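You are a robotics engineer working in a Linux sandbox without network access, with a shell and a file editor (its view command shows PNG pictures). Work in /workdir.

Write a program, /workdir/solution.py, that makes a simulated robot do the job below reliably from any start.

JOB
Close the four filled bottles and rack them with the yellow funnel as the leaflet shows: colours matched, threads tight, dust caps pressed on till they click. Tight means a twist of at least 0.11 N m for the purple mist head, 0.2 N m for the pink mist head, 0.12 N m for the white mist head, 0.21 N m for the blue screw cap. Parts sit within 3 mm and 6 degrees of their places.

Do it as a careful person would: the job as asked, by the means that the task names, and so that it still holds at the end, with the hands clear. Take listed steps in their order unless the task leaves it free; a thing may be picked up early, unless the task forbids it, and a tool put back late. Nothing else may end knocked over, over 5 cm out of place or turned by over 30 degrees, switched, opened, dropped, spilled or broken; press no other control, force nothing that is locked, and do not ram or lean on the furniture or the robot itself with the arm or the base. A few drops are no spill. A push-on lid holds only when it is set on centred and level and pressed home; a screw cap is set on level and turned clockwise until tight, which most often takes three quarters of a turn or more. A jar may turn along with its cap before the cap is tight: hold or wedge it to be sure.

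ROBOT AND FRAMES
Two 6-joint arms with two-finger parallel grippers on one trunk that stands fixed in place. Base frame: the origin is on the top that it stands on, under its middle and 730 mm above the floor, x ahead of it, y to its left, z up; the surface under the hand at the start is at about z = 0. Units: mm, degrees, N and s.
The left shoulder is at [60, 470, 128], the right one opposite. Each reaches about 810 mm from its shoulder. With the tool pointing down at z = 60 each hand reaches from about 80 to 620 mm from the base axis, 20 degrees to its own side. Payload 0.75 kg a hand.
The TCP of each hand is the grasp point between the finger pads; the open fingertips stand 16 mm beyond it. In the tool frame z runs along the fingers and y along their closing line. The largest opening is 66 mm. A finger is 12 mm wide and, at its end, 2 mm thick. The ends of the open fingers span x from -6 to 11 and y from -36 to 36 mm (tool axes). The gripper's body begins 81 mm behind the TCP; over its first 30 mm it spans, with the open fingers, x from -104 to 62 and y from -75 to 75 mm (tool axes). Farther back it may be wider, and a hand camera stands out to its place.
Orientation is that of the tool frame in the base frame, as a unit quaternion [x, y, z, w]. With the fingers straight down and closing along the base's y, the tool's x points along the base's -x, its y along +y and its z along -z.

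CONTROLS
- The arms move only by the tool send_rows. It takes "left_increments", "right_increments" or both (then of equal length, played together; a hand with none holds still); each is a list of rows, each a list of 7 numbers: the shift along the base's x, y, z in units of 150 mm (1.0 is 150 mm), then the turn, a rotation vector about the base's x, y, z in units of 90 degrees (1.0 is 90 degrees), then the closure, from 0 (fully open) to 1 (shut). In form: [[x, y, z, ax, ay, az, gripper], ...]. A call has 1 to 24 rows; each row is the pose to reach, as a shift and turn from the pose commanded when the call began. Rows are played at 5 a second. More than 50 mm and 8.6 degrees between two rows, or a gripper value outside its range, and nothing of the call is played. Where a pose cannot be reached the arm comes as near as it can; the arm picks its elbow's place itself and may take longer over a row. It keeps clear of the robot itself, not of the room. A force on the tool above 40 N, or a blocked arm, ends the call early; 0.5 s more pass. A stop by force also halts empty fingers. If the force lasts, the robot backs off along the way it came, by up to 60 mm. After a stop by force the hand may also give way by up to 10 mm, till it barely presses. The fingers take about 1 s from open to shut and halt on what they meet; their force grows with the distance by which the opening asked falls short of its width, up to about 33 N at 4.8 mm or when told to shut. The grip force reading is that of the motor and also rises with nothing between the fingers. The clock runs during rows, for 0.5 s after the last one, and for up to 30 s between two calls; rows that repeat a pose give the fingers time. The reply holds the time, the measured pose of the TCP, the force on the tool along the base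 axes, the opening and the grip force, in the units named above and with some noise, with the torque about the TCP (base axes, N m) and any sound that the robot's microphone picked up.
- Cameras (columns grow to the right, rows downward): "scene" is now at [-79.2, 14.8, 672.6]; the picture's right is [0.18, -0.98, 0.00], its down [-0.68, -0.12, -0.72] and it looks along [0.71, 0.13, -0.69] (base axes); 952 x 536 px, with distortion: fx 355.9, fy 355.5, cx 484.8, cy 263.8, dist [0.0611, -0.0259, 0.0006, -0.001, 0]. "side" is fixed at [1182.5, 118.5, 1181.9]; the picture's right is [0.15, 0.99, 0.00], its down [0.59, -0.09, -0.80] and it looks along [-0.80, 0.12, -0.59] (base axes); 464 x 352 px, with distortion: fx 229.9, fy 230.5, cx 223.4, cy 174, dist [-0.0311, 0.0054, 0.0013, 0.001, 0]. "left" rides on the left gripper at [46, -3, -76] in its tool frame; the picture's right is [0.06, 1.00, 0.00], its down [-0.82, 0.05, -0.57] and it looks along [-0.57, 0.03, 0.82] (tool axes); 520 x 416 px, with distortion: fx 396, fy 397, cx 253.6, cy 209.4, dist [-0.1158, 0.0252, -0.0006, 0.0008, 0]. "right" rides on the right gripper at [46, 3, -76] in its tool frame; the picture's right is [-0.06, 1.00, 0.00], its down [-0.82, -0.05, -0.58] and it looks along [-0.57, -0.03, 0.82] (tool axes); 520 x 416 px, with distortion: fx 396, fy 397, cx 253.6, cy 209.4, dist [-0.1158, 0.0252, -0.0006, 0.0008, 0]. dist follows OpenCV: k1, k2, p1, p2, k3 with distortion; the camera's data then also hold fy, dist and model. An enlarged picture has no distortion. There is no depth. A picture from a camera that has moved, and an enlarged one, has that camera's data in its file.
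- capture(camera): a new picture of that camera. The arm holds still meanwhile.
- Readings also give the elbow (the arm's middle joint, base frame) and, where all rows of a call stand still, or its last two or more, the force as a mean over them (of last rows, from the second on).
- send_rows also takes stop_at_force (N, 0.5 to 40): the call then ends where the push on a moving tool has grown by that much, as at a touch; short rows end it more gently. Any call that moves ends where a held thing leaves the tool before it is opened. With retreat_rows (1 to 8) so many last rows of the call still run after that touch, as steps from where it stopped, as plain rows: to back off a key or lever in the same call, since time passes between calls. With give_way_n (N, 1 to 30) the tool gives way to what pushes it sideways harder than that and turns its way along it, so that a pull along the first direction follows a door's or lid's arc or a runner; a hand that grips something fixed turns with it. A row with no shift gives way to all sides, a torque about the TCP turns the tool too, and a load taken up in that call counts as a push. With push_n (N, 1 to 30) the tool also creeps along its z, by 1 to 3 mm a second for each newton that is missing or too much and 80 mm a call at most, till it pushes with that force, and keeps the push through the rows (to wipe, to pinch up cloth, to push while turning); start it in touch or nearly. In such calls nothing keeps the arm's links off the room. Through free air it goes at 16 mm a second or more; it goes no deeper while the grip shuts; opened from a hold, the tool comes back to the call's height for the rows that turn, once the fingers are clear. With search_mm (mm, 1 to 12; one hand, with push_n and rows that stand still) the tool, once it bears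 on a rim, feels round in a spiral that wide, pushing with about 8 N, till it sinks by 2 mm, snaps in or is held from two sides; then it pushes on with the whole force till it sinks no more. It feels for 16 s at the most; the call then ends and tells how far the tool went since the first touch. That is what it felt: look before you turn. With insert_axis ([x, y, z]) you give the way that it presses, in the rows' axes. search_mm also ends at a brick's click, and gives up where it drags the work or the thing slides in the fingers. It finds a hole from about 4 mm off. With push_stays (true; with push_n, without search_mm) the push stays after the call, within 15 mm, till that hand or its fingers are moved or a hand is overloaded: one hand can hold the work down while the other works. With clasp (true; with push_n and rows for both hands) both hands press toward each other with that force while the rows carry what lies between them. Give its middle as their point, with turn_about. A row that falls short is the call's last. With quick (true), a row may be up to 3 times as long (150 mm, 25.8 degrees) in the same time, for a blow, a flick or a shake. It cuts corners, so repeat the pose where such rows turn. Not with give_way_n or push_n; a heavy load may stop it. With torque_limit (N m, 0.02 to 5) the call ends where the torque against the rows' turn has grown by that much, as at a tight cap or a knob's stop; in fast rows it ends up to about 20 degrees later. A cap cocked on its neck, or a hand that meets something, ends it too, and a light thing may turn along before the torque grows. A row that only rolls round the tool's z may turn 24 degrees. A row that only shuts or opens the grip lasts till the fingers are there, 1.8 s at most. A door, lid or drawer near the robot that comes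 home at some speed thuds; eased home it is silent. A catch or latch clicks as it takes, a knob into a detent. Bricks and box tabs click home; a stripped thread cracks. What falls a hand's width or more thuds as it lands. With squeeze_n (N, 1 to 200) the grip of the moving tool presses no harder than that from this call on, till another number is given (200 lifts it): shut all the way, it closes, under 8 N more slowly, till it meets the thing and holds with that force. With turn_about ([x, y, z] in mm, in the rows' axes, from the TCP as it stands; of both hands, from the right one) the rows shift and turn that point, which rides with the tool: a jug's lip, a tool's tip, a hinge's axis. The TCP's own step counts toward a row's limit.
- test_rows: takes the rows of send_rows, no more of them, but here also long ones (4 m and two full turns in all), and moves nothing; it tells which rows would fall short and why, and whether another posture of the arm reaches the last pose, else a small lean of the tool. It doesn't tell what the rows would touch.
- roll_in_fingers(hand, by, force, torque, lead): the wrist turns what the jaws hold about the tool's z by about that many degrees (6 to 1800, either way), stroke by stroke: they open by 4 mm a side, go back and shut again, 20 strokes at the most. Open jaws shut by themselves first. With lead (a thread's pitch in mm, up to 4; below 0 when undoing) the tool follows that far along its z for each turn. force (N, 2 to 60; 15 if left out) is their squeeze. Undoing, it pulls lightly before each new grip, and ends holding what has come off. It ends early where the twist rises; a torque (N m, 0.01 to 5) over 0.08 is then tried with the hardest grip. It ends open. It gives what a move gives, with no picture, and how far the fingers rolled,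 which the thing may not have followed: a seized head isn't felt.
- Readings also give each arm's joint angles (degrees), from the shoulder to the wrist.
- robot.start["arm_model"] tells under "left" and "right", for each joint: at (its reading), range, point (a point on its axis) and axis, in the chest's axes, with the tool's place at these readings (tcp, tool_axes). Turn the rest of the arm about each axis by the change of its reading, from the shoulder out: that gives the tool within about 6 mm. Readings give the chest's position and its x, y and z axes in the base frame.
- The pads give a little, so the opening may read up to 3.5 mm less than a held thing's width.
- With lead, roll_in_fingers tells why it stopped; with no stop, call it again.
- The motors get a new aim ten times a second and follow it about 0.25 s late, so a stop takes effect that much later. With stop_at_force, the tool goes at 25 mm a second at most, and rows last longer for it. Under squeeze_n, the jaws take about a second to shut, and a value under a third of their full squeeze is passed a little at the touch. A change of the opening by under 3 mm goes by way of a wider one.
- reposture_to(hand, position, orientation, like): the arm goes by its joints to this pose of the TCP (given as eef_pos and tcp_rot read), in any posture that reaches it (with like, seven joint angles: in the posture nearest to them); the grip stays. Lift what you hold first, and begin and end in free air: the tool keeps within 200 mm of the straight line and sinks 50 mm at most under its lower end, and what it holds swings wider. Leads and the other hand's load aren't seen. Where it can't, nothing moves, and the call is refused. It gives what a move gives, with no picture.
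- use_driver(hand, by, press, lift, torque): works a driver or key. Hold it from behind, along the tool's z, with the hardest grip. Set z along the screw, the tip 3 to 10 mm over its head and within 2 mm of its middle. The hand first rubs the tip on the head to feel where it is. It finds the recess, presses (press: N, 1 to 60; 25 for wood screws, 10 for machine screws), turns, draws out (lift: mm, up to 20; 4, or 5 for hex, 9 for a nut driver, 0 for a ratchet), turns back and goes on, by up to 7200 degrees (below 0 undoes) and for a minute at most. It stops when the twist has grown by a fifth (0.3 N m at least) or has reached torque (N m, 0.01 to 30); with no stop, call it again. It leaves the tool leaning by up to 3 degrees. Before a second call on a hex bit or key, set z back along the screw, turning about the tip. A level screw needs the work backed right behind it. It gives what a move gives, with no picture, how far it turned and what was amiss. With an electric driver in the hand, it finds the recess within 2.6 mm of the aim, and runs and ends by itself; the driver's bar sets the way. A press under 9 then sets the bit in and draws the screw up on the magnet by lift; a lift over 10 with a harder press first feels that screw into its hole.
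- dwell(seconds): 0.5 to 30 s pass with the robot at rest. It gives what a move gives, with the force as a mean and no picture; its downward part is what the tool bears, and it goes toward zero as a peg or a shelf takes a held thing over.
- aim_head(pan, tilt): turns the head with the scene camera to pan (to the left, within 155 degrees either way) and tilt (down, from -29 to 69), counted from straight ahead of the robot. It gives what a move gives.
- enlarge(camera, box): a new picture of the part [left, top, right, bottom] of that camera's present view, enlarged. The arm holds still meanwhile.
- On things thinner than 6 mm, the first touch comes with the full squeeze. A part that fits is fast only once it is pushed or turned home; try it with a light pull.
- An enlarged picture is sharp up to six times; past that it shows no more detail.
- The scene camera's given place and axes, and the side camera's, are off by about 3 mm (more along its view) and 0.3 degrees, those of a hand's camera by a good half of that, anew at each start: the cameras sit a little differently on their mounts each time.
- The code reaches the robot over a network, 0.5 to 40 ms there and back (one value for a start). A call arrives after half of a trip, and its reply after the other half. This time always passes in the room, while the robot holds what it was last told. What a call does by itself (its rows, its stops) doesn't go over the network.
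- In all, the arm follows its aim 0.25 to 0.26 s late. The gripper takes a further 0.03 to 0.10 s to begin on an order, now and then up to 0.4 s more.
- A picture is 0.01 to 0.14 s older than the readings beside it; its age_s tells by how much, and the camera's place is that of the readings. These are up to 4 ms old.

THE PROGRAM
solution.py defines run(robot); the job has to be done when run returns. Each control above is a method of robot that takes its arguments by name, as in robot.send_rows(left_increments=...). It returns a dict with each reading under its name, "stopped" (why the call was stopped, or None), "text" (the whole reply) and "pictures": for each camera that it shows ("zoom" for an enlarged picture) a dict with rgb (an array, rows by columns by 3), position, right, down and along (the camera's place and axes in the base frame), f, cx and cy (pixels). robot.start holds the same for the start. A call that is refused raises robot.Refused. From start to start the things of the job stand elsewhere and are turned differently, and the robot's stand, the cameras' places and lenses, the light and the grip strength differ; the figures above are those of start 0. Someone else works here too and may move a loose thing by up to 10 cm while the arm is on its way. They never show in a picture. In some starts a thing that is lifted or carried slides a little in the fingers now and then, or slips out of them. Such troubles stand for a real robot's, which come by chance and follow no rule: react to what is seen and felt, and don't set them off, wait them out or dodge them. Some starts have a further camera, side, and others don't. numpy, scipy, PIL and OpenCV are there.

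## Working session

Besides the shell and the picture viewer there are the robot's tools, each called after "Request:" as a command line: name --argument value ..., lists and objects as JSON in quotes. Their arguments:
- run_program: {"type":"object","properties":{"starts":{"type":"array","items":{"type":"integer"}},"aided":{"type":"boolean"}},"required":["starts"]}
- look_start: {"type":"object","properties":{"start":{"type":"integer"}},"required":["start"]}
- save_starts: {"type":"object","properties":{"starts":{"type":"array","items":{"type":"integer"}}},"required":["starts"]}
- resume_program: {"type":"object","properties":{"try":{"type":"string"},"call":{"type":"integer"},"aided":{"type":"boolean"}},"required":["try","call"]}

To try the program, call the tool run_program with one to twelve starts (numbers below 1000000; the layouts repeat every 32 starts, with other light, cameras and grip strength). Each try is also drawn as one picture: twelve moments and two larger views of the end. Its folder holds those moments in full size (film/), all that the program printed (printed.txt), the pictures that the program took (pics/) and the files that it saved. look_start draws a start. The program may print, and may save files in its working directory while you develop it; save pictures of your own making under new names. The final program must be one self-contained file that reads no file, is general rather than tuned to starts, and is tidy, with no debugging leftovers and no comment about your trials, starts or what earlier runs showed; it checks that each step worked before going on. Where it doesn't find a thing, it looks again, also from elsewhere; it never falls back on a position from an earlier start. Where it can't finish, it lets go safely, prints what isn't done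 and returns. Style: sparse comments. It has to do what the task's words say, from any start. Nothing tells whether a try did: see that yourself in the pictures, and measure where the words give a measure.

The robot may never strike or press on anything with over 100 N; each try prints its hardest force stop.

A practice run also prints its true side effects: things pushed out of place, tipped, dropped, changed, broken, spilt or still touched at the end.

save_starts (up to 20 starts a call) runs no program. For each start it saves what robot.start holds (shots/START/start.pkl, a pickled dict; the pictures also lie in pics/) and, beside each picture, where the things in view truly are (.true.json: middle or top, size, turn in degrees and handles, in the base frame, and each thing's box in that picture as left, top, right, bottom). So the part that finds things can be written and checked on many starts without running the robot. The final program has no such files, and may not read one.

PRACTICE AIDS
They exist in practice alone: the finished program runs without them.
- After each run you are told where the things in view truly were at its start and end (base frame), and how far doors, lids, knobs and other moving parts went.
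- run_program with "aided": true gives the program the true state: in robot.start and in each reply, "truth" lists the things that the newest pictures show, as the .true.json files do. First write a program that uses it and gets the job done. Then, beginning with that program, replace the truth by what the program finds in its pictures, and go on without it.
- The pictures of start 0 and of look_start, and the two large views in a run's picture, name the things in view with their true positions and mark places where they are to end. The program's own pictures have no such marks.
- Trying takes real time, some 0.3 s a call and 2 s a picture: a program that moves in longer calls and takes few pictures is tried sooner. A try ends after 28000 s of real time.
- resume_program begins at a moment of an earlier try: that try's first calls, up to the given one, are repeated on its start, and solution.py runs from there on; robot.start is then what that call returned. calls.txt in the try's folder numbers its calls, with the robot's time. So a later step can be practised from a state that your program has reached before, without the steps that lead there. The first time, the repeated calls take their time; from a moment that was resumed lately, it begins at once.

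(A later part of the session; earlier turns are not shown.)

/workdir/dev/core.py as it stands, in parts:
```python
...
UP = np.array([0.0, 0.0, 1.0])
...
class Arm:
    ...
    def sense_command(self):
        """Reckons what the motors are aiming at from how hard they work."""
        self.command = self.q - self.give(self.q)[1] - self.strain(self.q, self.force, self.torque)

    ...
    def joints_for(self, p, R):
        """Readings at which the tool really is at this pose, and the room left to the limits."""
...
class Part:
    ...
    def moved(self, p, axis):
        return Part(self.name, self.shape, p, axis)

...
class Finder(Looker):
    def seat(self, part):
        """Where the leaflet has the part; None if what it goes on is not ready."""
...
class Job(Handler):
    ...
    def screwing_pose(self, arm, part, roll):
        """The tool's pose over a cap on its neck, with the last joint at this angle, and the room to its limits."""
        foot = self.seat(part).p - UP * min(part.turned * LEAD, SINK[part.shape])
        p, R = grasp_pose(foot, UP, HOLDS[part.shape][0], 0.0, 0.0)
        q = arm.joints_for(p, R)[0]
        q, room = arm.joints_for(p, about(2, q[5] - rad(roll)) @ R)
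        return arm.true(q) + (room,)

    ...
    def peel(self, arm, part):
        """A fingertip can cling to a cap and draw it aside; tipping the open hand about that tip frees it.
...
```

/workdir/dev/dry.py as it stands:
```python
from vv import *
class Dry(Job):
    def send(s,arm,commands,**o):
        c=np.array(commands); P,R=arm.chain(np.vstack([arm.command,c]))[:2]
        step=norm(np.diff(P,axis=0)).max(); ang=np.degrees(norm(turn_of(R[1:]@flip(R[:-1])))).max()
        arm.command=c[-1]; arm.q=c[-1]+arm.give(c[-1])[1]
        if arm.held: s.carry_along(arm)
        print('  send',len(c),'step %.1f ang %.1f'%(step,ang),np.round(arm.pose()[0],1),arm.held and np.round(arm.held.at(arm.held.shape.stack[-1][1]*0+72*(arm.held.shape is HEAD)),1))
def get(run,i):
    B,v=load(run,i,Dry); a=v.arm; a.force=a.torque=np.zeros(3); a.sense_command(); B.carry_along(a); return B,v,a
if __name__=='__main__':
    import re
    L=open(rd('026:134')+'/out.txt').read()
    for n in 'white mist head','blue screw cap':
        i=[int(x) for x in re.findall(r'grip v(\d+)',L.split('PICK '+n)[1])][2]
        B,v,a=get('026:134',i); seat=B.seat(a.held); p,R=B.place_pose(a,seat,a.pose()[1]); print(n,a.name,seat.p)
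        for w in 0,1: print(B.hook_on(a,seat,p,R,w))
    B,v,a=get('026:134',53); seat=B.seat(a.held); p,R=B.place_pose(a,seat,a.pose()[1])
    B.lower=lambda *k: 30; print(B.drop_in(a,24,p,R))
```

```bash
cd /workdir && cat src/50_hands.py
```

```text
# ---------------------------------------------------------------- picking and placing

BACK, LIFT = 45, 32
# The fingertips reach down to 'low' on the part and 'depth' past its axis; they come 'slack' wider than it is.
# A lying cap can also be taken askew, so that it turns between the fingers, or by its ends.
# With a small lift, the part is drawn out from under something.
Hold = collections.namedtuple("Hold", "low width depth squeeze slack cost skew lift", defaults=(0, LIFT))
Plan = collections.namedtuple("Plan", "cost arm hold tilt yaw")
HOLDS = {SLIM: [Hold(32, 32, 12, 28, 15, 0), Hold(50, 32, 12, 28, 13, 12), Hold(80, 18, 7, 28, 15, 30)],
         STOUT: [Hold(32, 38, 12, 28, 15, 0), Hold(51, 38, 12, 28, 13, 12), Hold(82, 18, 7, 28, 15, 30)],
         REFILL: [Hold(66, 54, 12, 28, 12, 0), Hold(88, 54, 12, 28, 12, 12), Hold(127.5, 22, 7, 28, 15, 30)],
         FUNNEL: [Hold(48, 51.5, 8, 18, 14, 0), Hold(48, 51.5, 5, 18, 11, 30, lift=5)],
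         HEAD: [Hold(74.5, 21, 7, 20, 15, 0), Hold(74, 21, 3.5, 20, 12, 6)],
         DUST_CAP: [Hold(7, 19, 7, 24, 15, 0), Hold(6, 19, 4, 24, 13, 6), Hold(3, 19, 4, 24, 8, 20),
                    Hold(5, 19, 4, 24, 14, 40, 25), Hold(5, 19, 4, 24, 14, 40, -25), Hold(5, 22, 4, 24, 10, 30, 90),
                    Hold(6, 19, 4, 24, 11, 50, lift=5)],
         SCREW_CAP: [Hold(3.5, 26, 6, 30, 15, 0), Hold(1.5, 26, 3.5, 30, 13, 6), Hold(1.5, 26, 4, 24, 8, 20),
                     Hold(1.5, 26, 4, 24, 12, 40, 20), Hold(1.5, 26, 4, 24, 12, 40, -20),
                     Hold(1.5, 15, 4, 24, 12, 30, 90), Hold(1.5, 26, 4, 24, 11, 50, lift=5)]}
# Below this opening the fingers have the funnel by its cone, where it can sit askew.
PINCHED = 47.5
YAWS = rad(np.arange(-180, 180, 10))
TILTS = rad(np.arange(-140, 141, 10))


def grasp_pose(p, axis, hold, tilt, yaw):
    R = frame(axis) @ about(2, yaw) @ about(1, tilt) @ DOWN @ about(2, rad(hold.skew))
    height = hold.low + hold.depth * np.maximum(np.cos(tilt), 0) + 6 * np.abs(np.sin(tilt))
    return p + axis * np.asarray(height)[..., None] - R[..., 2] * (16 - hold.depth), R


def opening(hold):
    return hold.width + hold.slack


def back_off(part, hold):
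    """How far the hand draws back to be clear of a part."""
    return max(BACK, part.shape.height - hold.low + 6)


class Handler(Finder):
    def pose_costs(self, arm, part, at, R, hold, rise, host, margin):
        """The cost of having the open hand round a part in each of these poses, and of coming and leaving."""
        cost, joints, gap = np.full(len(at), np.inf), np.zeros((len(at), 6)), opening(hold)
        ok = np.flatnonzero(R[:, 2, 2] < 0.05)
        if len(ok):
            back = R[ok, :, 2] * back_off(part, hold)
            places = at[ok] + np.array([0 * back, -back / 2, -back, 0 * back + UP * rise / 2, 0 * back + UP * rise])
            q, room = arm.joints_for(places, np.broadcast_to(R[ok], places.shape + (3,)))
            room = np.where(np.abs(q - q[0]).max(-1) < rad(60), room, -1).min(0)
            joints[ok] = q[0]
            X, radii = arm_balls(arm, q[0], gap)
            good = (room > rad(2) * margin) & (X[..., 2].min(-1) > margin)
            good &= clearance(X, radii, [part] + [host] * (host is not None), table=False) > 2 * margin - 1
            ok, q, room = ok[good], q[:, good], room[good]
        if len(ok):
            obstacles = self.obstacles(arm, [self.parts[part.name], host])
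            X, radii = arm_balls(arm, q, gap)
            free = np.min([clearance(X[..., :TIP_POINTS, :], 0, obstacles, table=False) + 3, arm_room(X),
                           clearance(X[..., TIP_POINTS:, :], radii[TIP_POINTS:], obstacles)], (0, 1))
            cost[ok] = np.where(free > 3.5 * margin, 120 / np.maximum(free, 1) + 60 / np.degrees(room), np.inf)
        return cost, joints

    def grasp_costs(self, arm, part, hold, rise, host, tilts):
        tilt, yaw = np.meshgrid(tilts, YAWS, indexing="ij")
        at, R = grasp_pose(part.p, part.axis, hold, tilt.ravel(), yaw.ravel())
        cost, q = self.pose_costs(arm, part, at, R, hold, rise, host, self.parts[part.name].margin)
        return cost.reshape(tilt.shape), q.reshape(tilt.shape + (6,))

    def lift_for(self, part, hold):
        berth = self.berth(part)
        return max(berth.rise + 10, LIFT) if berth else hold.lift

    def picks(self, part):
        """For each hand and hold, the tilts at which it can take the part, their costs and the joints."""
        for arm, hold in itertools.product(self.arms, HOLDS[part.shape]):
            if hold.skew and abs(part.axis[2]) > 0.2:
                continue
            tilts = TILTS[np.abs(np.abs(TILTS) - np.pi / 2) < rad(1 if hold.skew == 90 else 25 if hold.skew else 180)]
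            cost, q = self.grasp_costs(arm, part, hold, self.lift_for(part, hold), None, tilts)
            k = np.isfinite(cost).any(1)
            if k.any():
                yield arm, hold, tilts[k], cost[k], q[k]

    def plan(self, part, seat, picks=None):
        """The best way for one hand to take a part to a seat, or None."""
        plans = []
        for arm, hold, tilts, pick, pick_q in self.picks(part) if picks is None else picks:
            seated, gripped = part.moved(seat.p, seat.axis), hold._replace(skew=90 * (hold.skew == 90))
            place, place_q = self.grasp_costs(arm, seated, gripped, seat.rise + 14, seat.host, tilts)
            slant = np.abs(np.abs(tilts) - np.arccos(seat.axis[2]))
            cost = (pick[:, :, None] + place[:, None] + norm(pick_q[:, :, None] - place_q[:, None]) * 1.5
                    + (slant * 15 + (tilts > 0.2) * 6)[:, None, None] + hold.cost + 20 * part.failed.count(hold))
            t, a, _ = np.unravel_index(cost.argmin(), cost.shape)
            plans.append(Plan(cost.min(), arm, hold, tilts[t], YAWS[a]))
        return min((plan for plan in plans if np.isfinite(plan.cost)), key=lambda plan: plan.cost, default=None)

    def pick(self, part, plan):
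        arm, hold = plan.arm, plan.hold
        planned, R = grasp_pose(part.p, part.axis, hold, plan.tilt, plan.yaw)
        back = R[:, 2] * back_off(part, hold)
        self.park(self.other(arm))
        arm.hold, arm.closure = hold, 1 - opening(hold) / 66
        self.travel(arm, arm.joints_for(planned - back, R)[0])
        self.glance()
        self.confirm(part, self.look(arm))
        p, R = min((grasp_pose(part.p, part.axis, hold, plan.tilt, yaw) for yaw in rad(np.arange(360))),
                   key=lambda pose: norm(turn_of(pose[1] @ R.T)))
        if norm(p - planned) > 9:
            raise Trouble("the %s has shifted" % part.name)
        near = p - back + R[:, 2] * (17 if part.shape.opaque else 0)
        self.glide(arm, near, R)
        self.settle(arm, near, R, hold.slack / 10, 2)
        self.glide(arm, p - R[:, 2] * 2, R, 60)
        for within in 1.0, 2.5:
            self.settle(arm, p, R, within, 3)
        if norm(arm.pose()[0] - p) > 4.5:
            part.failed.append(hold)
            raise Trouble("the fingers did not get round the %s" % part.name)
        self.fingers(arm, 0, squeeze_n=hold.squeeze)
        gap = arm.gap
        if not -4.5 < gap - hold.width < 3:
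            raise Lost("the fingers did not close on the %s" % part.name)
        (p, R), lift = arm.pose(), self.lift_for(part, hold)
        arm.origin = self.berth(part) or Seat(part.p, axis=part.axis)
        axis = unit(part.axis @ R * ((0, 1, 0) if hold.skew == 90 else (1, 0, 1)))
        arm.held, arm.grip = part, ((part.middle() - p) @ R * (1, 0, 1) - axis * part.shape.middle, axis)
        self.glide(arm, p + UP * lift, R, 50)
        if self.check_grip(arm, self.look(arm)) > 6 or abs(arm.gap - gap) > 2.5:
            self.lower(arm, p, R, np.linspace(lift, 0, 11)[1:])
            self.let_go(arm)
            part.p, part.axis = arm.origin.p, arm.origin.axis
            self.withdraw(arm, part)
            raise Trouble("the %s slid in the fingers" % part.name)
        if lift < LIFT:
            self.glide(arm, p + UP * lift - back, R, 50)

    def check_grip(self, arm, view):
        """Measures how the part sits in the fingers; gives how far it has slid since the last look."""
        part, (p, R) = arm.held, arm.pose()
        pinch = (p + R[:, 2] * 8 - part.p) @ part.axis
        sights, most = self.sights(part, [view], 30), 10 if part.shape is DUST_CAP else 30
        askew = 24 if part.shape is FUNNEL and arm.gap < PINCHED else 0
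        slide, aside, tip, lean = vec(*itertools.product(
            np.arange(-3 - askew, 15 + part.shape.height / 4 - askew, 3), range(-6, 7, 3),
            rad(range(-most, most + 1, 5)), rad(range(-askew, askew + 1, 8)))).T
        axis = turn(R[:, 1] * tip[:, None] + R[:, 0] * lean[:, None]) @ part.axis
        foot = part.at(pinch) - axis * pinch - UP * slide[:, None] + np.cross(UP, R[:, 1]) * aside[:, None]
        paint = self.paint_score(part, foot, axis, sights, 2, 60)[0]
        prior, reaches = looseness((2.5, 1.5, 2.5), (1 + askew / 5, 5, 1), R), (2.5, 1.5, 1, 0.6)
        fits = [self.refine(part, sights, looseness((1.5, 1.5, 1.5), (0.7, 1.5, 0.7), R), pinch, reaches)]
        fits += [self.refine(part.moved(foot[k], axis[k]), sights, prior, pinch + slide[k] * part.axis[2], reaches)
                 for k in best_apart(paint, np.c_[slide, aside, tip * 30, lean * 30], 5, 12)]
        tipped = angle_between([fit.part.axis for fit in fits], part.axis)
        worth = vec(*map(quality, fits)) * (tipped < most + 5) - 0.03 * tipped * (not part.shape.opaque)
        worth[0] = quality(fits[0]) * 1.3 + 0.1
        fit = fits[worth.argmax()]
        self.dbg = fit, fits  # DEV
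        if quality(fit) < 0.55:
            return 0.0
        slid = norm(fit.part.middle() - part.middle())
        arm.grip = (fit.part.p - p) @ R, fit.part.axis @ R
        self.carry_along(arm)
        return slid

    def place_pose(self, arm, seat, R):
        """The tool poses, nearest to the orientations R, that have the held part on a seat."""
        R = swing(R @ arm.grip[1], seat.axis) @ R
        return seat.p - R @ arm.grip[0], R

    def aim(self, arm, seat_of, R):
        """Looks at the held part and at what it goes on; gives the tool's pose with the part seated."""
        view = self.look(arm)
        self.check_grip(arm, view)
        self.align()
        host = seat_of().host
        if host is not None:
            sights = [(view, things + [arm.held]) for view, things in self.sights(host, [view])]
            fit = self.refine(host, sights, looseness((1.2, 1.2, 0.5), (0.3, 0.3, 1)), host.shape.height, (2, 1.2, 0.8))
            if fit.edges > 0.4:
                host.p, host.axis = fit.part.p, UP
        return self.place_pose(arm, seat_of(), R)

    def lower(self, arm, p, R, heights):
        """Goes down by stages till something bears; gives the height that is left."""
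        for height in heights:
            stopped = self.straight(arm, p + UP * height, R, 50)
            if stopped or arm.pose()[0][2] - p[2] > height + 1.5 and arm.force[2] > 5:
                break
        return arm.pose()[0][2] - p[2]

    def put(self, arm, seat_of):
        """Sets the held part on its seat and keeps hold of it."""
        part, seat = arm.held, seat_of()
        at, R = self.place_pose(arm, seat, arm.pose()[1])
        at, R = self.place_pose(arm, seat, turn(YAWS[:, None] * seat.axis) @ R)
        cost, q = self.pose_costs(arm, part.moved(seat.p, seat.axis), at, R, arm.hold, seat.rise + 14, seat.host,
                                  0.3 * part.margin)
        k = np.argmin(cost + norm(q - arm.q) * 1.5)
        if not np.isfinite(cost[k]):
            raise Trouble("the %s cannot be set down as it is held" % part.name)
        self.travel(arm, arm.joints_for(at[k] + UP * (seat.rise + 14), R[k])[0])
        self.glance()
        p, R = self.aim(arm, seat_of, R[k])
        threaded = seat.host is not None and part.name in TIGHT
        mouth = seat.rise
        if part.shape is HEAD:
            self.hover(arm, p + UP * (mouth + 4), R, 1.5)
            mouth = NECK if seat.host else 0
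            self.glide(arm, p + UP * (mouth + 14), R, 60)
            p, R = self.aim(arm, seat_of, R)
        swung = unit(np.cross(UP, R[:, 1])) * (not part.shape.opaque)
        for attempt, farther in enumerate((0, 0, 2.5, -2.5, 0, 4, -4, 0, 0)):
            aside = swung * farther + about(2, attempt * 2.1)[:, 0] * 1.2 * (attempt > 1)
            if self.hook_on(arm, seat, p + aside, R, attempt) if threaded else self.drop_in(arm, mouth, p + aside, R):
                return
            self.glide(arm, p + UP * (mouth + 14), R, 60)
            p, R = self.aim(arm, seat_of, R)
        raise Misfit("the %s does not go onto its seat" % part.name)

    def drop_in(self, arm, mouth, p, R):
        """Lowers the held part through a mouth at this height over its seat; tells whether it went in."""
        funnel = arm.held.shape is FUNNEL
        probe = 7.5 if funnel else 10
        self.hover(arm, p + UP * (mouth + 3.5), R, (0.6, 0.6, 1.5) if mouth else 1.5)
        if mouth > 12 and self.lower(arm, p, R, [mouth - probe]) > mouth - 0.6 * probe:
            return False
        fingertips = (UP * 16 - arm.grip[0]) @ arm.grip[1]
        deepest = max(mouth + 5 - fingertips, -0.5) if funnel else -0.5
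        return (self.lower(arm, p, R, [deepest]) < max(3.5, mouth - 10)
                and (not funnel or self.check_grip(arm, self.look(arm)) < 8))

    def hook_on(self, arm, seat, p, R, attempt):
        """Hooks the low edge of a tipped cap behind its neck, draws it against the neck and sets it level.
        A cap that bears on the neck drags it along, so the draw is by the first joint, which keeps the height.
        The cap is tipped no farther than a dip tube has room in the bottle."""
        part, stem, way = arm.held, seat.rise - NECK, (-1) ** attempt
        rim = arm.grip[0] + arm.grip[1] * stem
        mouth = p + R @ rim + UP * NECK
        outward = (mouth - arm.shoulder) * (1, 1, 0)
        side = np.cross(UP, unit(outward)) * way
        tip = min(np.arcsin((seat.host.shape.radius - 2.3) / 72), rad(16))
        dip = (part.shape.radius - 1) * np.sin(tip)

        def pose(out, up, tipped=tip):
            Q = turn(np.cross(UP, side) * tipped) @ R
            return mouth + side * out + UP * up - Q @ rim, Q

        q, room = arm.joints_for(*pose(0, 0))
        if room < rad(1) or self.hand_room(arm, q, arm.gap, self.obstacles(arm, [seat.host])) < 1:
            return False
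        for up, within in (dip + 2.5, 1.2), (dip * (0.3, 0.6, 0.45, 0.1)[attempt % 4], (1.6, 1.6, dip / 4)):
            self.glide(arm, *pose(4.5, up), 60)
            self.settle(arm, *pose(4.5, up), within, 4, rim)
        draw = ((part.at(stem) - mouth) @ side + 4.5) / norm(outward)
        if (self.follow(arm, joint_line(arm.q, arm.q - np.eye(6)[0] * way * draw, 2), 15)
                or self.straight(arm, *pose(-3.5, -4.5, tip / 2), 20, free=False)):
            return False
        return (part.at(stem) - mouth)[2] < -0.7 and self.lower(arm, p, R, [0]) < 3

    def hover(self, arm, p, R, within):
        self.glide(arm, p, R, 80)
        self.settle(arm, p, R, within, 5, arm.grip[0])

    def let_go(self, arm):
        """Takes the load off the arm, then opens."""
        if abs(arm.force[2]) > 4:
            self.bear(arm, np.zeros(3))
        arm.held = None
        self.fingers(arm, opening(arm.hold))

    def withdraw(self, arm, part):
        p, R = arm.pose()
        self.glide(arm, p - R[:, 2] * back_off(part, arm.hold), R)
```

```bash
cd /workdir && cat > /tmp/t1.py <<'E'
import sys; sys.path.insert(0,'/workdir/dev')
from dry import *
import types
B,v,a=get('026:134',53); a.held=None
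a=B.right
for q6 in 164,-164,0:
  for sg in 1,-1:
    part=B.parts['white mist head']
    B.parts['white-banded bottle'].p=B.seat(B.parts['white-banded bottle']).p; B.parts['white-banded bottle'].axis=UP
    part.p,part.axis=B.seat(part).p,UP; part.turned=0
    p,R,room=B.screwing_pose(a,part,q6)
    a.q=a.joints_for(p,R)[0]; a.force=a.torque=np.zeros(3); a.sense_command(); a.gap=36
    print('q',np.degrees(a.q).round(), 'sg',sg)
    n=[0]
    def reloc(part,view):
        n[0]+=1
        return types.SimpleNamespace(part=part.moved(part.p+R[:,1]*sg*(7 if n[0]==1 else 0),UP))
    B.relocate=reloc; B.look=lambda arm:None
    B.peel(a,part); print(' end',np.degrees(a.q).round())
E
./py /tmp/t1.py
```

```text
q [ 53. -15. 128.  -2.  67. 164.] sg 1
  send 6 step 2.2 ang 4.2 [ 214.7 -273.6  116.4] None
  send 6 step 2.1 ang 4.2 [ 211.7 -272.3  113. ] None
 end [ 53. -15. 128.  -2.  67. 164.]
q [ 53. -15. 128.  -2.  67. 164.] sg -1
  send 7 step 2.0 ang 4.3 [ 209.7 -267.5  116.4] None
  send 7 step 2.3 ang 4.3 [ 211.7 -272.3  113. ] None
 end [ 53. -15. 128.  -2.  67. 164.]
q [  53.  -15.  128.   -2.   67. -164.] sg 1
  send 7 step 2.0 ang 4.3 [ 216.9 -273.2  116.4] None
  send 7 step 2.2 ang 4.3 [ 211.7 -272.3  113. ] None
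 end [  53.  -15.  128.   -2.   67. -164.]
q [  53.  -15.  128.   -2.   67. -164.] sg -1
  send 6 step 2.3 ang 4.2 [ 209.8 -269.6  116.4] None
  send 6 step 2.1 ang 4.1 [ 211.7 -272.3  113. ] None
 end [  53.  -15.  128.   -2.   67. -164.]
q [ 53. -15. 128.  -2.  67.   0.] sg 1
  send 6 step 3.0 ang 4.2 [ 209.1 -270.3  116.4] None
  send 6 step 2.1 ang 4.1 [ 211.7 -272.3  113. ] None
 end [ 53. -15. 128.  -2.  67.   0.]
q [ 53. -15. 128.  -2.  67.   0.] sg -1
  send 6 step 5.4 ang 4.4 [ 214.3 -274.4  116.4] None
  send 6 step 5.8 ang 4.3 [ 211.7 -272.3  113. ] None
 end [ 53. -15. 128.  -2.  67.   0.]
```

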